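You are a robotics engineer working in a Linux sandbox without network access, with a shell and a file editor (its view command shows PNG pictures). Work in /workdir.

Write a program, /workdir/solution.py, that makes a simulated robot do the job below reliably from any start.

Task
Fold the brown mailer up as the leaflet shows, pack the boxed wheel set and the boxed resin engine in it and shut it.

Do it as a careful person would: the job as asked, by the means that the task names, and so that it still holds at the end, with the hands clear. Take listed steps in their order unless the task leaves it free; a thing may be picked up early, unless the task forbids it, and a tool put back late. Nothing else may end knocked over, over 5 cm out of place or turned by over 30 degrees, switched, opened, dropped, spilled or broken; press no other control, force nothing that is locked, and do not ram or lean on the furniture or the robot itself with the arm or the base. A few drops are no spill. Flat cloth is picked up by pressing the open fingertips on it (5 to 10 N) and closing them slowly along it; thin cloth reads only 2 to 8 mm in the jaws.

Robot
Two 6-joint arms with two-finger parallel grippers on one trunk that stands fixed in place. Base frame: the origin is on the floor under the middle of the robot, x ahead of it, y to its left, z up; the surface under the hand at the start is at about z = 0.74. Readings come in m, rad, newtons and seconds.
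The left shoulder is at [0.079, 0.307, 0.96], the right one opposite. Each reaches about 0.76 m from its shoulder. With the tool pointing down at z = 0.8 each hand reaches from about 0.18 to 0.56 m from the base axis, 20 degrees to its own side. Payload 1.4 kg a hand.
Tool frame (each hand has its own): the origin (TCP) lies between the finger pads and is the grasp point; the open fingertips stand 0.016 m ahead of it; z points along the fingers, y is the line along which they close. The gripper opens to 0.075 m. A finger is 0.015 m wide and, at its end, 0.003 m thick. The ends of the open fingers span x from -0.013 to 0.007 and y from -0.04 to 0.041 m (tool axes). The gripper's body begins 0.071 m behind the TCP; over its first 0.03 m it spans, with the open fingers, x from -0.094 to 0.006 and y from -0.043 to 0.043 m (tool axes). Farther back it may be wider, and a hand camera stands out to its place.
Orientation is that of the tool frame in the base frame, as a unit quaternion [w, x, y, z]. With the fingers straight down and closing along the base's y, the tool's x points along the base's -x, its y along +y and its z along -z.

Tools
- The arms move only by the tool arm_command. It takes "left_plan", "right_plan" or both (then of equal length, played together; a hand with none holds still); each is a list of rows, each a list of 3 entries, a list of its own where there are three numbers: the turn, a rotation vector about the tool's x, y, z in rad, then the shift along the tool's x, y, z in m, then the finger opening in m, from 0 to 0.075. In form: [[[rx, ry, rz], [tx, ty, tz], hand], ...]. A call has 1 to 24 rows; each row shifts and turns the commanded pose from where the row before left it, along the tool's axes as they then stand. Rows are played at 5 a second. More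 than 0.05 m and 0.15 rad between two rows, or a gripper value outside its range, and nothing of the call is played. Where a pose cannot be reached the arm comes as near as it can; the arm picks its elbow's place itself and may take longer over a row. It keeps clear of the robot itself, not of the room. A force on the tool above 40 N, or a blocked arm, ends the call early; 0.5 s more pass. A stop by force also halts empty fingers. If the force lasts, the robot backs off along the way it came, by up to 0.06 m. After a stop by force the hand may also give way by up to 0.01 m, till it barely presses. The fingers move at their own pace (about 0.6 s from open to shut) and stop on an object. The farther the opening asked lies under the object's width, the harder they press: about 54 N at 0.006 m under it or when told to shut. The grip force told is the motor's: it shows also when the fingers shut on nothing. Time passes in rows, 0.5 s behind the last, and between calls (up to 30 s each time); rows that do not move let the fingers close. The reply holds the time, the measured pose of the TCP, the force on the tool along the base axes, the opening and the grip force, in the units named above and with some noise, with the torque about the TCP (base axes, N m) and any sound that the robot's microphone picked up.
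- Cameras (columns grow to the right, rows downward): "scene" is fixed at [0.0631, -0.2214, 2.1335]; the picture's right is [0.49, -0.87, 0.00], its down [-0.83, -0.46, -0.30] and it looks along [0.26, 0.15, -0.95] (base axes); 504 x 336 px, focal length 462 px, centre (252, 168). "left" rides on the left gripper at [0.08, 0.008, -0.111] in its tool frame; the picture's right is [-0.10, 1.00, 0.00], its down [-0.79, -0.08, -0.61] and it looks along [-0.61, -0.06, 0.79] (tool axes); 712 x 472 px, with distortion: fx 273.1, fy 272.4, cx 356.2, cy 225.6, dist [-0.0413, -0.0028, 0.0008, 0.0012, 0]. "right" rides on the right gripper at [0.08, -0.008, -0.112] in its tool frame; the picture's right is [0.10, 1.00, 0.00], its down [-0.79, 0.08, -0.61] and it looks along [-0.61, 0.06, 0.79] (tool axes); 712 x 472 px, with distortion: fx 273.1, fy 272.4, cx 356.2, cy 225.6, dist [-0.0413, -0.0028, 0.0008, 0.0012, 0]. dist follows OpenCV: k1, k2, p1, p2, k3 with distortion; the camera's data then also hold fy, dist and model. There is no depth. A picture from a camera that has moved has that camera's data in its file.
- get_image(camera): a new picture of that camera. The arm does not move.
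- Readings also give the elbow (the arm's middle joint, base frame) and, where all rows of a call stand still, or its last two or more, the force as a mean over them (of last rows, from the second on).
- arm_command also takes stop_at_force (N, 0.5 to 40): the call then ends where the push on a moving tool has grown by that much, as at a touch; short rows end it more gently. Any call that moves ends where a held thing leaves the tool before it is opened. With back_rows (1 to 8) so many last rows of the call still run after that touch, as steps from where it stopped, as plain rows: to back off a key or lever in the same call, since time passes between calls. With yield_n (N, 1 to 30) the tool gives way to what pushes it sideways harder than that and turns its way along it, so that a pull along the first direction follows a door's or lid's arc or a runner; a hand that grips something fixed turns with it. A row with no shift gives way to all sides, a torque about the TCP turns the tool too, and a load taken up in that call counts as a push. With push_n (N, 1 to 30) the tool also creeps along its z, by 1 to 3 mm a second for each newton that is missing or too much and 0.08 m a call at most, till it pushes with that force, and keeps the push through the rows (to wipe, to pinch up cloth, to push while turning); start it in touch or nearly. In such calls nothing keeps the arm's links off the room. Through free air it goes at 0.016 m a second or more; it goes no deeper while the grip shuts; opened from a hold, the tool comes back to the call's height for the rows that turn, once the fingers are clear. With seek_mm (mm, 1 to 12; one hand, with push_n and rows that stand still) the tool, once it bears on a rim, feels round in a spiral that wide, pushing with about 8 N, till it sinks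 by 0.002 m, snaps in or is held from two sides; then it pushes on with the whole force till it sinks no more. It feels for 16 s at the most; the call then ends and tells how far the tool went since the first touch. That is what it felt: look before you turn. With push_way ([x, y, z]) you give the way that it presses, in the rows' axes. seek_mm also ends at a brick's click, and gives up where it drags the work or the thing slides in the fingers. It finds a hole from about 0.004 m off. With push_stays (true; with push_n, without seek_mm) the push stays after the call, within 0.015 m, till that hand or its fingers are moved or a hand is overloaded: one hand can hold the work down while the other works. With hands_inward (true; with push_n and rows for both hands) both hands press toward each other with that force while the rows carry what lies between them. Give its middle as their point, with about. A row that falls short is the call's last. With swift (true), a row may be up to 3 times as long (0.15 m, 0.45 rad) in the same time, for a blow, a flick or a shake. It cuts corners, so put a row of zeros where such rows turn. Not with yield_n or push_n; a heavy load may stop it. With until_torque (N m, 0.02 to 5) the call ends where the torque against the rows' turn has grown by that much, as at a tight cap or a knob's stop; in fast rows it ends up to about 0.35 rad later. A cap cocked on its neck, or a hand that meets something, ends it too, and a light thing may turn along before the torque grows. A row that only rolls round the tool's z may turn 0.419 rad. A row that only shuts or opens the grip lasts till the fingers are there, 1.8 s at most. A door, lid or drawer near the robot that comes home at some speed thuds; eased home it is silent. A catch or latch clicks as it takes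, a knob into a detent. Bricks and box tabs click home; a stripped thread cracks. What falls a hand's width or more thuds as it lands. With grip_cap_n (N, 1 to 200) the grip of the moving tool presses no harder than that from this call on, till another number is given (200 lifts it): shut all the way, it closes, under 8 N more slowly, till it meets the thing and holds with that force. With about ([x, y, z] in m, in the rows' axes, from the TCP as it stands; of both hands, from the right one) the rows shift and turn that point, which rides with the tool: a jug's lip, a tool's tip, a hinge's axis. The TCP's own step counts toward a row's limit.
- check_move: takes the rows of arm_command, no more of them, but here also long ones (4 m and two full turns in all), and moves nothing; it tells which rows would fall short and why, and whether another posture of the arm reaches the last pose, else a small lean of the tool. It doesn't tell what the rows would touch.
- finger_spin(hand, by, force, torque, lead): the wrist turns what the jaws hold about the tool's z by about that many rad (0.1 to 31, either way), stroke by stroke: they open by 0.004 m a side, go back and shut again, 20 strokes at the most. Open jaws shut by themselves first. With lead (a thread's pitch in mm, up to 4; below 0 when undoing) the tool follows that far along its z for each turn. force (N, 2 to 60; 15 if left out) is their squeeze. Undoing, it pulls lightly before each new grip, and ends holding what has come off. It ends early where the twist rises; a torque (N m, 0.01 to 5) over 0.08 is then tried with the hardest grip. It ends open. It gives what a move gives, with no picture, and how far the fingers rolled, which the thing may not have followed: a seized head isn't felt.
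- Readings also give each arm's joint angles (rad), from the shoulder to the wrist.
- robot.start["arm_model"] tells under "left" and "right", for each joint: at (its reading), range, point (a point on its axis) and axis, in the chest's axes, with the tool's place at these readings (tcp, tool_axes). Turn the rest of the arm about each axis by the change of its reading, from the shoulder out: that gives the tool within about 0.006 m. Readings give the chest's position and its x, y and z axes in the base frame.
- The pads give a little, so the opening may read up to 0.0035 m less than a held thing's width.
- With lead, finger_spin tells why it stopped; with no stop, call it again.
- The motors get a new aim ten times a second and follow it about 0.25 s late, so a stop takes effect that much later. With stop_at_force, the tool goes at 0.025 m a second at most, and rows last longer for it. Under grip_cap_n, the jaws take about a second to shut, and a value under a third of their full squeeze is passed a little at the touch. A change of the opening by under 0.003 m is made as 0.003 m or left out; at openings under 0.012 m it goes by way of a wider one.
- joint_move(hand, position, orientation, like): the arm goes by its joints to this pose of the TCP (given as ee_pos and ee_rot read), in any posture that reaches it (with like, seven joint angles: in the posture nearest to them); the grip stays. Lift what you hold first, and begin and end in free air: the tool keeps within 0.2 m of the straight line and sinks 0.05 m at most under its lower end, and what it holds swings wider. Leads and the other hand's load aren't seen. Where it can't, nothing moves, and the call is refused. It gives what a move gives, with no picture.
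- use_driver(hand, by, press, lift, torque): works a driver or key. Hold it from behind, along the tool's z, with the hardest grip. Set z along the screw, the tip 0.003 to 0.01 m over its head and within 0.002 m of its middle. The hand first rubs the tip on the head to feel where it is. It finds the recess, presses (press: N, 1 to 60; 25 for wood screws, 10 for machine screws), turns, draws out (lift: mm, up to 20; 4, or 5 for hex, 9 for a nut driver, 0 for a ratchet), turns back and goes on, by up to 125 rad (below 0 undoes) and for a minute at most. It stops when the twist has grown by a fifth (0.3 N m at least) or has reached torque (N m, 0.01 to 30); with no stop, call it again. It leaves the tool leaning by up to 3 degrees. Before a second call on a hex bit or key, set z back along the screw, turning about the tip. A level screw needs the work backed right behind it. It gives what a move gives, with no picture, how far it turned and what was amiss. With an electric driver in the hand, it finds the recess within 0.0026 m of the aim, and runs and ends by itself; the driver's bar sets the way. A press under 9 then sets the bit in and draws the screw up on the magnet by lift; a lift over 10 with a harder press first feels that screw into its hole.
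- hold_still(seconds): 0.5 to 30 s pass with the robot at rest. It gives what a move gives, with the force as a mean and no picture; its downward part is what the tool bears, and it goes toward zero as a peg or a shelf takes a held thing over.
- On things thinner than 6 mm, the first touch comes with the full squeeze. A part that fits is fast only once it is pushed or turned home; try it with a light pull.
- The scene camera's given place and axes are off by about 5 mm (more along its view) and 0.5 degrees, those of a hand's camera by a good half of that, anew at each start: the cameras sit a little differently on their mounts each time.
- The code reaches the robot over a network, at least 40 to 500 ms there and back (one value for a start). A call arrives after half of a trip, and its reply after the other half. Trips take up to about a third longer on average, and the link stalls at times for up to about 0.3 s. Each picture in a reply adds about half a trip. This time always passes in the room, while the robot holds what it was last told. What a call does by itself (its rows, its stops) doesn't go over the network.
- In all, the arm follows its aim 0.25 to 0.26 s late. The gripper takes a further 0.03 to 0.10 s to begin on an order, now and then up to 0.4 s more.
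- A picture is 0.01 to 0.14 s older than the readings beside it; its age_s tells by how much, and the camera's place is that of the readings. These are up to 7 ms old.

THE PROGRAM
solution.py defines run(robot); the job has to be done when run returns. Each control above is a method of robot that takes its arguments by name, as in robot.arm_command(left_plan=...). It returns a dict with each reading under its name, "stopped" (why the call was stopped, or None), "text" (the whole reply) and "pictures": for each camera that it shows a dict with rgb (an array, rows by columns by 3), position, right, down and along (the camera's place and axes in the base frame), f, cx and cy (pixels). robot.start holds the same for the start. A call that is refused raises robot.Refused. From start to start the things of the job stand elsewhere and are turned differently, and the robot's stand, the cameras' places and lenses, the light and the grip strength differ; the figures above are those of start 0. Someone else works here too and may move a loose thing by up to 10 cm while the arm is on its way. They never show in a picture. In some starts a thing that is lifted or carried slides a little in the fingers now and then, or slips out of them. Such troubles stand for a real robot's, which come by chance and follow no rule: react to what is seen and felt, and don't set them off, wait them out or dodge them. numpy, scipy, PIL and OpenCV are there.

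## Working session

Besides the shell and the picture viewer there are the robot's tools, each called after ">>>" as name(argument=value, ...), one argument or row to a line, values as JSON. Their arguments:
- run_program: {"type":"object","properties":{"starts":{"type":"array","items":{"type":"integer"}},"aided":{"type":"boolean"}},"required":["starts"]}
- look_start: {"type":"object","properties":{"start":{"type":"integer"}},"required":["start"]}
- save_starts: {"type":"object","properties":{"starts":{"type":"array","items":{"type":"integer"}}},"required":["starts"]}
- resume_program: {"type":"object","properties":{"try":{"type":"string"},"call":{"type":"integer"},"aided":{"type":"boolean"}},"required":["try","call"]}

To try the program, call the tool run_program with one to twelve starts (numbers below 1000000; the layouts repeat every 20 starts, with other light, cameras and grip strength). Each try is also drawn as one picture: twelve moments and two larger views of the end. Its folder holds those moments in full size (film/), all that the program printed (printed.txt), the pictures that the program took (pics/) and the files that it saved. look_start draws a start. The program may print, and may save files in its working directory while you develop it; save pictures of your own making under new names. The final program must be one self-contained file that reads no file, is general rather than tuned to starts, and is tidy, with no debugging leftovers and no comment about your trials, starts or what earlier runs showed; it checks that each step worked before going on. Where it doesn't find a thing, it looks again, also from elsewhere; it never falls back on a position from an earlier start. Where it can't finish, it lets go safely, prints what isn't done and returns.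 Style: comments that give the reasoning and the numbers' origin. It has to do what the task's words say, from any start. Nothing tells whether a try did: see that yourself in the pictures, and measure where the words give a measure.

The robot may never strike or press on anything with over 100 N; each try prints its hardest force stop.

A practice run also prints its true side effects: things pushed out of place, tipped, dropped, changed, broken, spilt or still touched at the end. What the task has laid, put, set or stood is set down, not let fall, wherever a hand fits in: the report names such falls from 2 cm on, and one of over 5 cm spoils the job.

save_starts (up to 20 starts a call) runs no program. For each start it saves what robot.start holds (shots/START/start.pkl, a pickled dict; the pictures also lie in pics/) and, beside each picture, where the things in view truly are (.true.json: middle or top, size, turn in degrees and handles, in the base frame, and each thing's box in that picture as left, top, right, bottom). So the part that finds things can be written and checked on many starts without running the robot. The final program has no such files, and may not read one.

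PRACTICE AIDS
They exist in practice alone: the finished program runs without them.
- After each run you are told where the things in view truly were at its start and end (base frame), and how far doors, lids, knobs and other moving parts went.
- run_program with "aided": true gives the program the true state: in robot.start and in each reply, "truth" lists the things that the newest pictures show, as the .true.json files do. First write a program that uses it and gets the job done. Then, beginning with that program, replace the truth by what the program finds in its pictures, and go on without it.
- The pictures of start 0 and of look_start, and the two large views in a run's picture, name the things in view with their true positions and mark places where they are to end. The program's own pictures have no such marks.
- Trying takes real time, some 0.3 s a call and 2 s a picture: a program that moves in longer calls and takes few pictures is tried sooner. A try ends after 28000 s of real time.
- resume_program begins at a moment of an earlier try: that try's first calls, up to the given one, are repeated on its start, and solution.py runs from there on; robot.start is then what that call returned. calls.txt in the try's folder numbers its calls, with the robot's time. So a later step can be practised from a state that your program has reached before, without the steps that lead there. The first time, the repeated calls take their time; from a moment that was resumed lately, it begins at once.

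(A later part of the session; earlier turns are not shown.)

View /workdir/v/a.png

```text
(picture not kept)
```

```bash
cd /workdir; ls; wc -l src/*.py dev/*.py; cat dev/x1.py
```

```text
dev
pics
runs
shots
solution.py
src
start0
v
   265 src/a_geom.py
   241 src/b_vision.py
   161 src/c_rig.py
    74 src/d_job.py
   181 src/e_fold.py
    16 dev/d1.py
    14 dev/dbg.py
    90 dev/design.py
    56 dev/dry.py
    21 dev/e1.py
    29 dev/e2.py
    18 dev/fit1.py
    34 dev/fit2.py
    21 dev/fitk.py
    41 dev/fitkeep.py
    17 dev/fitkeep2.py
    13 dev/fric.py
    17 dev/handshape.py
    94 dev/harness.py
     5 dev/keepmodel.py
    43 dev/kin.py
    19 dev/layouts.py
    12 dev/layouts2.py
    72 dev/lib0.py
     8 dev/load.py
    15 dev/mk.py
    65 dev/model0.py
    15 dev/show.py
    21 dev/t_cal.py
     9 dev/tab.py
    18 dev/vis0.py
    11 dev/why.py
    19 dev/x1.py
    12 dev/x2.py
    32 dev/x_pack.py
    42 dev/x_wings.py
  1821 total
def experiment(job,spy):
    rig=job.rig; at=job.at; spy.verbose=True
    sync(job,spy); h='left'
    def N(L,T,tilt,extra=0,up=0,f=0,y=0):
        job.mailer['lid']=L; job.mailer['flap']=T
        a=job.place(h,'flap',(267,y,-1.4)); c,b=(job.place(h,'lid',(x,y,-1.4))-a for x in(229,119))
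        R=pointing(0,tilt,-90); u=R[:,1]*np.sign(R[0,1])
        p=c+(b-c)*(c@R[:,2])/((c-b)@R[:,2])
        return at(h,a+[0,0,up],R,min(75,max(p@u,c@u)+extra),-np.sign(R[0,1]),(0,0,-f))
    job.glide(**{h:[N(0,83,25,30,35,y=200),N(0,83,25,30,35)]})
    for a in((0,85,22,25),(6,100,16,20),(10,113,12,8),(12,113,12,0,0,2),(22,113,12,0,0,2),(32,113,12,0,0,2),(42,114,12,0,0,2),(50,116,19,0,0,1.5),(57,116,26,0,0,1),(63,116,32,0,0,1),(69,113,37,0,0,1)):
        rig.move(step=0.006,rest=1,**{h:N(*a)})
        if a[0] in(32,57,69): rig.look(h)
    ckpt(job,'tucked')
    P=rig.aim[h]; k=np.sign(P.R[2,1]); Q=P._replace(opening=P.opening+0.014,p=P.p-k*0.007*P.R[:,1])
    rig.move(step=0.006,rest=1,**{h:Q})
    def M(L,f,tilt=20): job.mailer['lid']=L; job.mailer['flap']=92; R=pointing(0,tilt,-90); return at(h,job.place(h,'lid',(192,0,-1.4)),R,62,np.sign(R[0,1]),(0,0,-f))
    for L,f in((73,2),(80,3),(88,5),(90,12)): rig.move(step=0.005,rest=2,**{h:M(L,f)})
    rig.move(rest=10,**{h:M(90,15)}); job.lift(h); rig.look(h); job.glide(**{h:job.park(h)}); spy.hold_still(seconds=20); rig.look('scene')
```

```bash
cd /workdir; cat src/a_geom.py src/c_rig.py
```

```text
import itertools
import re
from typing import NamedTuple

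import cv2
import numpy as np
from scipy.ndimage import gaussian_filter1d
from scipy.spatial.transform import Rotation

HANDS = ("left", "right")
SIDE = {"left": 1, "right": -1}
OTHER = {"left": "right", "right": "left"}
TABLE = 0.74                      # table top; the calibration refers each arm to it
DOWN = np.diag([-1.0, 1.0, -1.0])  # fingers straight down, closing along y
OPEN = 0.075
MM = 0.001
CAMERA = np.array([0.08, 0.0, -0.111])   # a hand camera's place in its tool frame


# --------------------------------------------------------------------------- geometry

def turn(vector):
    """Rotation matrix of a rotation vector."""
    return cv2.Rodrigues(np.asarray(vector, float))[0]


def rot(axis, degrees):
    return turn(np.eye(3)["xyz".index(axis)] * np.radians(degrees))


def rotvec(matrix):
    return Rotation.from_matrix(matrix).as_rotvec()


def unit(v):
    return v / (np.linalg.norm(v, axis=-1, keepdims=True) + 1e-12)


def dot(a, b):
    return (a * b).sum(-1)


def read_pose(reply, hand):
    w, x, y, z = reply[hand + "_ee_rot"]
    return np.array(reply[hand + "_ee_pos"]), Rotation.from_quat([x, y, z, w]).as_matrix()


class Arm:
    """Kinematics of one arm, and a linear model of how its true pose differs from the read one."""

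    JOINTS = [0, 1, 3, 4, 5, 6]   # the third of the seven readings is a dummy
    # Spread of the error terms: six joint zeros, sag of four joints, shift and tilt of the arm's foot.
    SPREAD = np.r_[np.radians([0.7, 1.0, 1.0, 3.5, 3.0, 3.0]), np.radians([0.5, 0.4, 0.6, 0.6]),
                   0.013, 0.011, 0.008, np.radians([0.8, 1.2])]
    STIFFNESS = np.array([80, 80, 80, 10, 10, 10])   # N m / rad: motor torque over the joint's lag
    DRAG = np.radians([0.17, 0.4, 0.35, 0.25, 0.25, 0.28])   # friction leaves a joint this far behind

    def __init__(self, model, chest):
        j = self.JOINTS
        self.q0 = np.array(model["at"])[j]
        self.limits = np.array(model["range"])[j]
        self.points = np.array(model["point"])[j] + chest
        self.axes = unit(np.array(model["axis"])[j])
        self.tcp = np.array(model["tcp"]) + chest
        self.tool = turn(rotvec(np.array(model["tool_axes"]).T))

    def forward(self, q):
        """TCP, tool axes, and a point and the direction of each joint's axis."""
        R, t, points, axes = np.eye(3), np.zeros(3), [], []
        for point, axis, angle in zip(self.points, self.axes, q - self.q0):
            points.append(R @ point + t)
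            axes.append(R @ axis)
            R = R @ turn(axis * angle)
            t = points[-1] - R @ point
        return R @ self.tcp + t, R @ self.tool, np.array(points), np.array(axes)

    def inverse(self, p, R, q):
        """Joint angles for a pose, starting from q, and by how much (m) they miss it."""
        low, high = (self.limits + [0.03, -0.03]).T
        for _ in range(30):
            p1, R1, points, axes = self.forward(q)
            miss = np.r_[p - p1, 0.2 * rotvec(R @ R1.T)]
            J = np.vstack([np.cross(axes, p1 - points).T, 0.2 * axes.T])
            J = J * np.where(J.T @ miss > 0, q < high, q > low)
            step = np.linalg.solve(J.T @ J + 1e-4 * np.eye(6), J.T @ miss)
            if np.abs(step).max() < 2e-4:
                break
            q = np.clip(q + step * min(1.0, 0.4 / np.abs(step).max()), low, high)
        return q, np.linalg.norm(miss)

    def jacobian(self, q, at):
        """Shift of the point `at` and turn of the tool for each joint's turn."""
        _, _, points, axes = self.forward(q)
        return np.vstack([np.cross(axes, at - points).T, axes.T])

    def lead(self, q, at, force):
        """The joint angles to command so that the soft arm stands at q and pushes with `force` at `at`."""
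        q = q + force @ self.jacobian(q, at)[:3] / self.STIFFNESS
        return np.clip(q, self.limits[:, 0] + 0.03, self.limits[:, 1] - 0.03)

    def error_basis(self, q, at):
        """Shift of the point `at` and turn of the tool for each error term."""
        _, R, points, axes = self.forward(q)
        J = self.jacobian(q, at)
        # A joint sags with the lever of the hand's weight, here as a share of the longest lever.
        lever = dot(axes, np.cross(points[5] - points, [0, 0, -1.0]))[1:5] / [0.45, 0.3, 0.11, 0.04]
        tilt = np.vstack([np.cross(np.eye(3)[:2], at - points[0]).T, np.eye(3)[:, :2]])
        return np.hstack([J, J[:, 1:5] * lever, np.eye(6)[:, :3], tilt])


# --------------------------------------------------------------------------- the mailer

# Mailer frame: origin on the table under the middle of the bottom, x toward the lid, y to the left.
# Sizes in mm, as measured on the flat blank.
CARD = 2.8
HALF_X, HALF_Y, WALL = 56.5, 93.3, 63.0


def _panels():
    """name: (parent, point on the crease, its axis, outline); a fold counts positive inward."""
    def both(points):
        return points + [(x, -y) for x, y in points[::-1]]

    panels = {
        "bottom": (None, (0, 0), (0, 0), both([(-56.5, 93.3), (56.5, 93.3)])),
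        "front": ("bottom", (-56.5, 0), (0, 1), both([(-119.4, 90), (-56.5, 90)])),
        "back": ("bottom", (56.5, 0), (0, -1), both([(56.5, 90), (119.4, 90)])),
        "lid": ("back", (119.4, 0), (0, -1), both([(119.4, 83), (229.2, 83)])),
        "flap": ("lid", (229.2, 0), (0, -1), both([(229.2, 82), (262, 82), (273, 79), (281, 71), (284, 60)])),
    }
    ear = [(58.5, 90), (58.5, 140), (62, 143.5), (100.5, 143.5), (114, 120), (117, 90)]
    wing = [(120.5, 83), (123, 99), (131, 112), (144, 124), (166, 139), (200, 139.5), (220, 83)]
    for hand, s in SIDE.items():
        for name, parent, y0, outline in (
                ("front ear", "front", 90, [(-x, y) for x, y in ear]),
                ("back ear", "back", 90, ear),
                ("outer", "bottom", 93.3, [(-56.5, 93.3), (-56.5, 156.3), (56.5, 156.3), (56.5, 93.3)]),
                ("top", hand + " outer", 156.3, [(-54, 156.3), (-53.5, 163.1), (53.5, 163.1), (54, 156.3)]),
                ("inner", hand + " top", 163.1, [(-53.5, 163.1), (-50.5, 225), (50.5, 225), (53.5, 163.1)]),
                ("wing", "lid", 83, wing)):
            panels[f"{hand} {name}"] = (parent, (0, s * y0), (s, 0), [(x, s * y) for x, y in outline])
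    return panels


PANELS = _panels()
NAMES = list(PANELS)


def panel_name(hand, name):
    """The full name of a panel; of a pair, the one on that hand's side."""
    name = name.replace("_", " ")
    return name if name in PANELS else f"{hand} {name}"


def _sides(name):
    """(start, end, outward normal) of each side of a panel's outline, in m."""
    corners = np.array([(x, y, 0) for x, y in PANELS[name][3]]) * MM
    for a, b in zip(corners, np.roll(corners, -1, 0)):
        normal = unit(np.cross(b - a, [0, 0, 1]))
        yield a, b, normal * np.sign(normal @ (a - corners.mean(0)))


def _marks():
    """Points every 4 mm along cut edges and creases: panel, place, outward normal, is-crease."""
    def on_crease(point, name):
        _, (x, y), axis, outline = PANELS[name]
        k = 1 if axis[0] else 0
        ends = [c[1 - k] for c in outline if c[k] == (x, y)[k]]
        return abs(point[k] / MM - (x, y)[k]) < 0.1 and min(ends) - 8 < point[1 - k] / MM < max(ends) + 8

    rows = []
    for i, name in enumerate(NAMES):
        children = [n for n in NAMES if PANELS[n][0] == name]
        for a, b, normal in _sides(name):
            count = int(np.linalg.norm(b - a) / 0.004)
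            for share in (np.arange(count if count > 1 else 0) + 0.5) / max(count, 1):
                point = a + (b - a) * share
                if not any(on_crease(point, child) for child in children):
                    rows.append((i, point, normal, i > 0 and on_crease(point, name)))
    return [np.array(column) for column in zip(*rows)]


MARK_PANEL, MARK_AT, MARK_NORMAL, MARK_CREASE = _marks()
BOUNDS = [np.array([np.r_[n, -n @ a] for a, _, n in _sides(name)]) for name in NAMES]


def _carried(name, by):
    return name is not None and (name == by or _carried(PANELS[name][0], by))


CARRIES = np.array([[_carried(name, by) for name in NAMES] for by in NAMES])


class Mailer:
    """state: x, y, yaw, then the fold angle (rad) of each panel but the bottom."""

    def __init__(self, x, y, yaw):
        self.state = np.r_[x, y, yaw, np.zeros(len(NAMES) - 1)]

    @staticmethod
    def index(name):
        return 2 + NAMES.index(name)

    def __getitem__(self, name):
        return float(np.degrees(self.state[self.index(name)]))

    def __setitem__(self, name, degrees):
        self.state[self.index(name)] = np.radians(degrees)

    def moved(self, change):
        other = Mailer(0, 0, 0)
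        other.state = self.state + change
        return other

    def folded(self, hand, **folds):
        other = self.moved(0)
        for name, degrees in folds.items():
            other[panel_name(hand, name)] = degrees
        return other

    @property
    def axes(self):
        return turn([0, 0, self.state[2]])

    @property
    def origin(self):
        return np.array([self.state[0], self.state[1], TABLE])

    def frames(self):
        """For each panel the turn and shift that take its flat mid-plane to the base frame."""
        Rs, ts = [self.axes], [self.origin + [0, 0, CARD / 2 * MM]]
        for name in NAMES[1:]:
            parent, point, axis, _ = PANELS[name]
            k, point = NAMES.index(parent), np.array([*point, 0]) * MM
            Rs.append(Rs[k] @ turn(np.array([*axis, 0]) * self.state[self.index(name)]))
            ts.append(ts[k] + Rs[k] @ point - Rs[-1] @ point)
        return np.array(Rs), np.array(ts)

    def marks(self, eye):
        """The marks that no panel hides from `eye`: index, place, outward normal, face normal."""
        Rs, ts = self.frames()
        R = Rs[MARK_PANEL]
        at = np.einsum("nij,nj->ni", R, MARK_AT) + ts[MARK_PANEL]
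        seen = np.ones(len(at), bool)
        for Rk, tk, bounds in zip(Rs, ts, BOUNDS):
            a, e = (at - tk) @ Rk, (eye - tk) @ Rk
            behind = a[:, 2] * np.sign(e[2]) < -0.001
            hit = a + (e - a) * (a[:, 2] / (a[:, 2] - e[2] + 1e-12))[:, None]
            seen &= ~(behind & (hit @ bounds[:, :3].T + bounds[:, 3] < 0.002).all(1))
        k = np.flatnonzero(seen)
        return k, at[k], np.einsum("nij,nj->ni", R[k], MARK_NORMAL[k]), R[k, :, 2]

    def motion(self, k, at):
        """How the marks k move with each entry of the state: (marks, state, 3)."""
        Rs, ts = self.frames()
        out = np.zeros((len(k), len(self.state), 3))
        out[:, 0, 0] = out[:, 1, 1] = 1
        out[:, 2] = np.cross([0, 0, 1], at - self.origin)
        for i, name in enumerate(NAMES[1:], 1):
            _, point, axis, _ = PANELS[name]
            pivot = Rs[i] @ [*point, 0] * MM + ts[i]
            out[:, 2 + i] = np.cross(Rs[i] @ [*axis, 0], at - pivot) * CARRIES[i, MARK_PANEL[k]][:, None]
        return out


# --------------------------------------------------------------------------- moving

class Trouble(Exception):
    """A step did not work."""


class Pose(NamedTuple):
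    """TCP, tool axes and opening of a hand, and the force (N) to push with at `contact` (tool frame)."""
    p: np.ndarray
    R: np.ndarray
    opening: float
    push: np.ndarray = np.zeros(3)
    contact: np.ndarray = np.zeros(3)

    def toward(self, other, share):
        """Part of the way to another pose, with the contact point going in a straight line."""
        p, _, opening, push, contact = (a + share * (b - a) for a, b in zip(self, other))
        R = self.R @ turn(share * rotvec(self.R.T @ other.R))
        return Pose(p + (self.R + share * (other.R - self.R) - R) @ contact, R, opening, push, contact)

    def rows_to(self, other, step):
        return max(np.linalg.norm(other.p - self.p) / step, abs(other.opening - self.opening) / (2 * step),
                   np.linalg.norm(rotvec(self.R.T @ other.R)) / min(0.13, 10 * step),
                   np.linalg.norm(other.push - self.push) / min(4, 700 * step))


class Rig:
    """The two arms, moved by their true poses in the base frame."""

    # Corners of the hand in the tool frame: fingertips, palm and camera.
    OUTLINE = np.array([(x, s * y, z) for s in (-1, 1) for x, y, z in
                        ((4, 40, 16), (6, 55, -71), (-94, 55, -71), (105, 22, -102), (105, 22, -138))]) * MM

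    def __init__(self, robot):
        self.robot, self.reading = robot, robot.start
        chest = np.array(robot.start["chest position"])
        self.arms = {h: Arm(robot.start["arm_model"][h], chest) for h in HANDS}
        self.calibration = Calibration(self.arms)
        self.command = {h: read_pose(robot.start, h) for h in HANDS}
        self.aim = {h: Pose(*self.command[h], OPEN) for h in HANDS}
        self.slack = {h: np.zeros(6) for h in HANDS}
        self.heard = []

    def joints(self, hand):
        return np.array(self.reading[hand + "_joint angles"])[Arm.JOINTS]

    def pose(self, hand):
        p, R = read_pose(self.reading, hand)
        shift, twist = self.calibration.error(hand, self.joints(hand))
        return Pose(p + shift, twist @ R, self.reading[hand + "_grip_width"])

    def force(self, hand):
        """The force with which the contact point pushes, from how far the soft joints are bent."""
        arm, (p, R) = self.arms[hand], read_pose(self.reading, hand)
        q = arm.inverse(p, R, self.joints(hand))[0]
        bent = arm.inverse(*self.command[hand], q)[0] - q - self.slack[hand]
        return np.linalg.lstsq((arm.jacobian(q, p + R @ self.aim[hand].contact)[:3] / Arm.STIFFNESS).T, bent, rcond=None)[0]

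    def look(self, camera):
        picture = self.robot.get_image(camera=camera)["pictures"][camera]
        if camera == "scene":
            return View(camera, picture)
        return View(camera, picture, self.joints(camera), read_pose(self.reading, camera))

    def ease(self, hand, poses):
        """Least room that the poses leave: degrees to a joint's end, or mm to the robot's own body."""
        arm, q, least = self.arms[hand], np.array([0, 0.2, 1.6, 1.3, 1.57, 0]), np.inf
        for p, R, opening, push, contact in poses:
            q, miss = arm.inverse(p, R, arm.inverse(p, R, q)[0])
            led = arm.lead(q, p + R @ contact, push)
            p, R, _, _ = arm.forward(led)
            ends = np.degrees(np.minimum(led - arm.limits[:, 0], arm.limits[:, 1] - led)) - [0, 0, 20, 0, 10, 0]
            x, _, z = (p + self.OUTLINE @ R.T).T
            body = np.where(z > 0.88, np.hypot(np.maximum(x - 0.15, 0), z - 0.88), x - 0.15) - 0.015
            least = min(least, ends.min() - miss / MM, body.min() / MM)
        return least

    def solve(self, hand, pose, q):
        """The joint angles near q that truly put the hand at a pose, and by how much (m) they miss it."""
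        for _ in range(2):
            shift, twist = self.calibration.error(hand, q)
            q, miss = self.arms[hand].inverse(pose.p - shift, twist.T @ pose.R, q)
        return q, miss

    def reaches(self, hand, pose):
        return self.solve(hand, pose, self.joints(hand))[1] < 0.001

    def plan(self, paths, step):
        """Commanded poses, row by row, that lead each hand through its poses; None if out of reach."""
        rows = {h: [] for h in paths}
        q, last = {h: self.joints(h) for h in paths}, dict(self.aim)
        slack = dict(self.slack)
        for goals in zip(*paths.values()):
            goals = dict(zip(paths, goals))
            count = 1 + int(max(last[h].rows_to(goal, step) for h, goal in goals.items()))
            for (h, goal), i in itertools.product(goals.items(), range(count)):
                p, R, opening, push, contact = last[h].toward(goal, (i + 1) / count)
                before = q[h]
                for _ in range(2):
                    shift, twist = self.calibration.error(h, q[h])
                    q[h], miss = self.arms[h].inverse(p - shift, twist.T @ R, q[h])
                # Fast rows are in free air, where the nearest pose will do.
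                if miss > (0.02 if step > 0.014 else 0.0015):
                    return None
                if rows[h]:
                    slack[h] = np.clip(slack[h] + 2 * (q[h] - before), -Arm.DRAG, Arm.DRAG)
                led = self.arms[h].lead(q[h] + slack[h], p - shift + R @ contact, push)
                rows[h].append(Pose(*self.arms[h].forward(led)[:2], opening))
            last.update(goals)
        self.slack = slack
        return rows

    def move(self, step=0.03, rest=0, squeeze=None, **paths):
        """Lead the named hands through a pose or a list of poses, by at most `step` m a row."""
        paths = {h: path if isinstance(path, list) else [path] for h, path in paths.items()}
        longest = max(map(len, paths.values()))
        paths = {h: path + path[-1:] * (longest - len(path)) for h, path in paths.items()}
        poses = self.plan(paths, step)
        if poses is None:
            raise Trouble("a pose is out of reach")
        self.aim.update({h: path[-1] for h, path in paths.items()})
        self.play({h: rows + rows[-1:] * rest for h, rows in poses.items()}, squeeze)

    def sweep(self, most, step=0.01, **paths):
        """Move against a load: each leg pushes with the force felt on the last one, up to `most` N."""
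        for goals in zip(*paths.values()):
            forces = {h: self.force(h) for h in paths}
            self.move(step, **{h: goal._replace(push=goal.push + forces[h] * min(1, most / (np.linalg.norm(forces[h]) + 1e-9)))
                               for h, goal in zip(paths, goals)})

    def play(self, poses, squeeze):
        """Send commanded poses, 24 to a call."""
        options = {"grip_cap_n": squeeze} if squeeze else {}
        while any(poses.values()):
            # After a stop the command starts again at the measured pose, so the way back may need several rows.
            now = {h: Pose(*self.command[h], poses[h][0].opening) for h in poses}
            count = int(max(now[h].rows_to(poses[h][0], 0.04) for h in poses))
            poses = {h: [now[h].toward(rows[0], (i + 1) / (count + 1)) for i in range(count)] + rows
                     for h, rows in poses.items()}
            plans = {h + "_plan": [self.row(h, *pose[:3]) for pose in rows[:24]] for h, rows in poses.items()}
            self.reading, options = self.robot.arm_command(**plans, **options), {}
            stop = self.reading["stopped"] or next((key for key in self.reading if "out of reach" in key), None)
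            if not stop:
                poses = {h: rows[24:] for h, rows in poses.items()}
                continue
            held = {h: Pose(*self.command[h], self.aim[h].opening) for h in HANDS}
            self.command = {h: read_pose(self.reading, h) for h in HANDS}
            # Card that swings between the fingers counts as a lost thing; that is no reason to give up.
            if "held thing left" not in stop:
                self.aim = {h: Pose(*self.pose(h)[:2], self.aim[h].opening) for h in HANDS}
                raise Trouble(f"a move ended early: {stop}")
            played = int(re.search(r"\d+", stop).group()) - 1
            left = max(map(len, poses.values())) - played
            poses = {h: poses[h][played:] if h in poses else [held[h]] * left for h in HANDS}

    def row(self, hand, p, R, opening):
        p0, R0 = self.command[hand]
        self.command[hand] = p, R
        return [rotvec(R0.T @ R).tolist(), (R0.T @ (p - p0)).tolist(), float(np.clip(opening, 0, OPEN))]
```

```bash
cd /workdir; cat src/d_job.py src/e_fold.py
```

```text
def pointing(azimuth, tilt=0, roll=0):
    """Tool axes with the fingers `tilt` degrees off straight down toward `azimuth`; unrolled, the camera trails."""
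    return rot("z", azimuth) @ rot("y", -tilt) @ rot("z", roll) @ DOWN


def toward(dx, dy, camera):
    """Tool axes with the fingers slanting by dx and dy degrees toward x and y, and the camera at azimuth `camera`."""
    z = unit(np.array([*np.tan(np.radians([dx, dy])), -1]))
    return turn(unit(np.cross([0, 0, -1], z)) * np.arccos(-z[2])) @ rot("z", camera + 180) @ DOWN


def edgewise(azimuth, camera):
    """Tool axes with the fingers in a panel's plane toward `azimuth`, the camera to their left (1) or right (-1)."""
    return pointing(azimuth, 90, -90 * camera)


class Job:
    def __init__(self, robot):
        self.rig = Rig(robot)
        self.mailer = None

    def at(self, hand, point, R, opening=0, finger=0, push=(0, 0, 0)):
        """Pose with a fingertip (-1, 1, or 0 for midway) at `point`.

        All is in mm and the mailer's frame, written for the left hand and mirrored for the right."""
        mirror = np.array([1, SIDE[hand], 1])
        axes = self.mailer.axes * mirror
        R, tip = axes @ R * mirror, np.array([4, finger * opening / 2, 16]) * mirror * MM
        return Pose(self.mailer.origin + axes @ point * MM - R @ tip, R, opening * MM, axes @ push, tip)

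    def on(self, hand, panel, point, R, opening=0, finger=0, push=(0, 0, 0), **folds):
        """As `at`, for a place on the flat blank that is carried along by `panel` as the creases stand, or as `folds` say."""
        shape = self.mailer.folded(hand, **folds)
        carry, origin = (part[NAMES.index(panel_name(hand, panel))] for part in shape.frames())
        carry = carry @ shape.axes.T
        flat = self.at(hand, point, R, opening, finger, push)
        return flat._replace(p=origin + carry @ (flat.p - shape.origin), R=carry @ flat.R)

    def place(self, hand, panel, point, **folds):
        """Where a place on the flat blank gets to, in the terms of `at`."""
        pose = self.on(hand, panel, point, DOWN, **folds)
        return (pose.p + pose.R @ pose.contact - self.mailer.origin) @ self.mailer.axes * [1, SIDE[hand], 1] / MM

    def park(self, hand, opening=0):
        return Pose(np.array([0.3, SIDE[hand] * 0.42, 0.94]), rot("z", -SIDE[hand] * 30) @ rot("y", -10) @ DOWN, opening)

    def calibrate(self):
        rig, cal = self.rig, self.rig.calibration
        rig.move(**{h: Pose(np.array([0.3, SIDE[h] * 0.2, 0.95]), rot("z", -SIDE[h] * 60) @ DOWN, OPEN) for h in HANDS})
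        views = [rig.look(h) for h in HANDS]
        mounted = {v.name: cal.learn_mount(v) for v in views}
        rig.move(**{h: self.park(h) for h in HANDS})
        views.append(rig.look("scene"))
        found = sorted(((search_blank(v), v) for v in views), key=lambda f: -f[0][0])
        blank = Mailer(*found[0][0][1:])
        def learn(view):
            support, cal.x, cal.cov = cal.match(view, blank)
            self.mailer = blank.moved(np.r_[cal.x[cal.PLACE], np.zeros(16)])
            LOG(view.name, int(np.nansum(support)), np.isfinite(support).sum(), self.mailer.state[:3] * [1000, 1000, 57.3])
        for _, view in found:
            learn(view)
        for h in HANDS:
            for point, azimuth, tilt, roll in (((40, 140, 90), -90, 35, 0), ((30, 40, 150), -50, 15, 0), ((30, 0, 90), -30, 30, 50),
                                               ((60, 0, 70), -50, 5, 0), ((0, 0, 80), -60, 30, -70), ((20, 100, 60), -70, 5, -30)):
                try:
                    rig.move(**{h: self.at(h, point, pointing(azimuth, tilt, roll), 0 if mounted[h] else 75)})
                except Trouble:
                    LOG('skip', h, point)
                    continue
                view = rig.look(h)
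                mounted[h] = mounted[h] or cal.learn_mount(view)
                learn(view)
            rig.move(**{h: self.park(h)})
        LOG(mounted)

    def glide(self, **paths):
        self.rig.move(step=0.03, **paths)

    def press(self, hand, point, R, force, opening=75, finger=0, above=60):
        """Come down on the card and bear on it."""
        self.glide(**{hand: [self.at(hand, (*point, z), R, opening, finger) for z in (above, 14)]})
        self.rig.move(step=0.005, rest=1, **{hand: [self.at(hand, (*point, 1), R, opening, finger, (0, 0, -f)) for f in (0, force)]})

    def lift(self, *hands, by=0.06):
        rig = self.rig
        free = {h: Pose(*rig.pose(h)[:2], rig.aim[h].opening) for h in hands}
        rig.move(step=0.02, **{h: [pose._replace(p=pose.p + [0, 0, z]) for z in (0.004, by)] for h, pose in free.items()})

    def anchor(self, hand, y=57):
        self.press(hand, (-12, y), pointing(0, 21), 15, 30, above=130)

    def drag(self, hand, goal, x=40, tilt=10):
        rig = self.rig
        R = pointing(0, tilt)
        self.press(hand, (x, 0), R, 10, above=110)
        held = rig.pose(hand)
        before = self.mailer.moved(0)
        self.mailer.state[:3] = goal
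        way = np.r_[unit(self.mailer.state[:2] - before.state[:2]), 0]
        end = self.at(hand, (x, 0, 1), R, 75, 0, (0, 0, -10))
        rig.move(step=0.012, rest=2, **{hand: end._replace(push=end.push + 3 * way)})
        now = rig.pose(hand)
        spin = rotvec(now.R @ held.R.T)[2]
        tips = [pose.p + pose.R @ end.contact for pose in (held, now)]
        self.mailer.state[:3] = *(tips[1] + turn([0, 0, spin]) @ (before.origin - tips[0]))[:2], before.state[2] + spin
        self.lift(hand, by=0.11)

    def tip_up(self, hand, point, outward, R, width, lean=48):
        """Bear on the card at `point` beside a crease, pinch the panel's far edge, about `width` away, and tip it up.

        Returns the width of the pinch: a panel that already stands steeply slides up the closing finger."""
        rig = self.rig
        outward = np.array([*outward, 0])
        finger = -np.sign(R[:, 1] @ outward)

        def pose(degrees, opening, force, z=1, shared=False, under=0):
            p = self.at(hand, (*point, z), turn(np.cross(outward, [0, 0, 1]) * np.radians(degrees)) @ R, opening, finger, (0, 0, -force))
            return p._replace(opening=max(opening - under, 0) * MM, contact=p.contact * [1, 0.6 if shared else 1, 1])

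        self.glide(**{hand: [pose(-2, 75, 0, z) for z in (70, 15)]})
        rig.move(step=0.004, rest=1, **{hand: [pose(-2, 75, 0), pose(-2, 75, 15, shared=True)]})
        while True:
            rig.move(step=0.005, rest=3, squeeze=9, **{hand: pose(-2, width, 15, shared=True, under=8)})
            felt = rig.pose(hand).opening / MM
            if width <= 10 or rig.reading[hand + "_grasp_force"] > 5 and felt > width - 6:
                break
            width = max(10, width - (8 if width > 45 else 16))
        rig.move(step=0.001, **{hand: pose(1, felt, 15, under=10)})
        while lean > 10 and not rig.reaches(hand, pose(lean + 2, felt, 15)):
            lean -= 3
        rig.move(step=0.008, rest=15 if felt < 25 else 3, **{hand: pose(lean, felt, 15, under=12)})
        rig.move(step=0.01, squeeze=200, **{hand: [pose(lean / 2, max(felt, 20), 12), pose(0, 75, 6)]})
        self.lift(hand, by=0.07)
        return felt

    def take(self, hand, panel, point, R, opening=30, away=0.04, rise=0.05):
        """Slide the open fingers over a panel and grip it by its faces."""
        rig = self.rig
        pose = self.on(hand, panel, (*point, 0), R, opening)
        near = pose._replace(p=pose.p - away * pose.R[:, 2])
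        self.glide(**{hand: [near._replace(p=near.p + [0, 0, rise]), near]})
        rig.move(step=0.008, **{hand: pose})
        rig.move(step=0.005, rest=2, squeeze=200, **{hand: pose._replace(opening=0)})

    def bend(self, hand, panel, point, R, stages, down=5, inward=0, rest=1):
        """Lead a gripped panel through the given fold angles, bearing down so that the bottom stays on the table."""
        path = []
        for folds in stages:
            change = self.mailer.folded(hand, **folds).state - self.mailer.state
            count = 1 + int(np.degrees(np.abs(change).max()) / 15)
            for _ in range(count):
                self.mailer = self.mailer.moved(change / count)
                path.append(self.on(hand, panel, (*point, 0), R, push=(0, -inward, -down)))
        self.rig.move(step=0.01, rest=rest, **{hand: path})

    def leave(self, hand, away=0.04, opening=0.03):
        """Open and draw back along the fingers, then up."""
        rig = self.rig
        pose = Pose(*rig.pose(hand)[:2], opening)
        rig.move(step=0.008, rest=1, **{hand: pose})
        pose = pose._replace(p=pose.p - away * pose.R[:, 2])
        rig.move(step=0.015, **{hand: [pose, pose._replace(p=pose.p + [0, 0, 0.05])]})

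    def raise_side(self, hand):
        rig = self.rig
        grip = ("inner", (-15, 190), edgewise(-68, -1))
        under = [self.at(hand, (-15, y, z), rot("x", 35) @ grip[2], 30, 1) for y, z in ((245, 80), (245, 14), (240, 8), (192, 8))]
        self.glide(**{hand: under[:2]})
        self.mailer = self.mailer.folded(hand, outer=6, top=2, inner=33)
        rig.move(step=0.008, rest=2, squeeze=200, **{hand: under[2:] + [self.on(hand, "inner", (-15, 190, 0), grip[2], w) for w in (16, 0)]})
        self.bend(hand, *grip, [dict(outer=30, top=4, inner=45), dict(outer=102, top=0, inner=-2)], down=0, inward=2.5, rest=12)
        self.bend(hand, *grip, [dict(outer=55, top=1, inner=18)], down=0)
        self.leave(hand, 0.04, 0.05)

    def pinching(self, hand, outer, top, inner, force=0):
        folds = dict(outer=outer, top=top, inner=inner)
        tip = self.place(hand, "inner", (-5, 197, -1.4), **folds)
        _, across, up = (self.place(hand, "outer", (-5, 124, -1.4), **folds) - tip) * [1, 1, -1]
        lean = min(57, np.degrees(np.arctan2(up, across)))
        pose = self.at(hand, tip, rot("x", -lean) @ pointing(0, 24), np.hypot(up, across), -1, (0, -force, 0))
        return pose._replace(contact=pose.contact * [1, 0, 1])

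    def meet_side(self, hand):
        now = [self.mailer[f"{hand} {name}"] for name in ("outer", "top", "inner")]
        pose, out = self.pinching(hand, *now), self.mailer.axes[:, 1] * SIDE[hand]
        self.glide(**{hand: [pose._replace(p=pose.p + 0.05 * out + [0, 0, 0.05]), pose._replace(p=pose.p + 0.03 * out)]})
        return pose

    def quit_side(self, hand):
        pose, out = self.pinching(hand, 65, 2, 20), self.mailer.axes[:, 1] * SIDE[hand]
        self.rig.move(step=0.015, **{hand: [self.pinching(hand, 95, 3, 22), pose, pose._replace(p=pose.p + 0.05 * out + [0, 0, 0.03])]})

    def erect(self, hand, wall):
        grip = {"front": ("front ear", (-90, 122), edgewise(-8, -1)), "back": ("back ear", (90, 127), edgewise(-130, -1))}[wall]
        self.take(hand, *grip, 26, 0.045)
        self.bend(hand, *grip, [{wall: 90, wall + "_ear": 90}], down=5)

    def seat(self, hand):
        rig, other = self.rig, OTHER[hand]
        R = rot("x", -48) @ pointing(0, 24)

        def prop(y, z, opening, down=0):
            return self.at(other, (-3, -y, z), R, opening, 1, (0, 0, -down))

        def ridge(z, force=0, inward=0):
            return self.at(hand, (-24, wall - 3, z), toward(20, 1, 190), 1, 0, (0, -inward, -force))

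        wall = self.tip(hand)[1]
        self.glide(**{other: [prop(-30, 150, 15), prop(20, 70, 15)]})
        rig.move(step=0.01, **{other: [prop(wall - 40, 20, 15), prop(wall - 22, 10, 15)]})
        rig.move(step=0.004, rest=1, **{other: [prop(wall - 22, 4, 15), prop(wall - 22, 4, 15, 10)]})
        foot, wall = wall - 22, self.tip(hand)[1]
        opening = (wall - 4.5 + self.tip(other, 1)[1]) / np.cos(np.radians(48))
        rig.move(step=0.004, rest=2, **{other: prop(foot, 4, opening, 10)})
        rig.move(step=0.01, **{hand: [self.at(hand, (-5, wall + 1, z), pointing(0, 24), 18) for z in (39, 39, 39, 85)] + [ridge(85)]})
        rig.move(step=0.004, rest=2, **{hand: [ridge(69), ridge(67, 10)]})
        for extra, force in ((3.2, 24), (3.2, 28), (6.4, 8), (6.4, 26), (6.4, 31)):
            rig.move(step=0.004, rest=1, **{other: prop(foot, 4, opening + extra, 10)})
            rig.move(step=0.004, rest=4, **{hand: ridge(65, force)})
            if "click" in rig.reading.get("heard", ""):
                break
        rig.move(step=0.004, rest=6, **{hand: ridge(65, 27)})
        self.lift(hand)
        rig.move(step=0.006, **{other: [prop(foot, 4, 12, 10), prop(foot, 8, 12)]})
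        self.glide(**{other: [prop(50, 20, 12), prop(20, 70, 12), prop(-30, 150, 12)]})

    def tip(self, hand, finger=0):
        """Where a fingertip is, in the terms of `at`."""
        p, R, opening, *_ = self.rig.pose(hand)
        tip = p + R @ [4 * MM, finger * SIDE[hand] * opening / 2, 16 * MM]
        return (tip - self.mailer.origin) @ self.mailer.axes * [1, SIDE[hand], 1] / MM

    def roll(self, hand, first):
        rig, other = self.rig, OTHER[hand]
        self.glide(**{other: self.at(other, (-12, 120, 170), pointing(0, 21), 30)})
        self.anchor(other, 57 if first else 42)
        path = [self.meet_side(hand)] + [self.pinching(hand, *a) for a in ((75, 4, 32), (87, 6, 45), (87, 8, 65), (87, 9, 80))]
        rig.move(step=0.009, rest=2, **{hand: path})
        self.lift(other, by=0.13)
        self.track()
        if first:
            self.erect(other, "front")
            self.leave(other, 0.03, 0.026)
            self.track()
            self.erect(other, "back")
            self.track()
        else:
            self.glide(**{other: self.at(other, (-12, 120, 170), pointing(0, 21), 30)})
        rig.move(step=0.006, **{hand: [self.pinching(hand, *a) for a in ((90, 10, 102), (90, 13, 116), (90, 20, 128), (90, 35, 130))]})
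        if first:
            rig.move(step=0.004, rest=3, **{hand: self.at(hand, (-5, 88, 38), rot("x", -9) @ pointing(0, 24), 0, 0, (0, 0, -3))})
            self.leave(other, 0.02, 0.026)
        rig.move(step=0.004, rest=5, **{hand: self.at(hand, (-5, 89, 38), pointing(0, 24), 0, 0, (0, 0, -3))})
        self.track()
        self.mailer = self.mailer.folded(hand, outer=90, top=57, inner=123, front=88, back=88)
```

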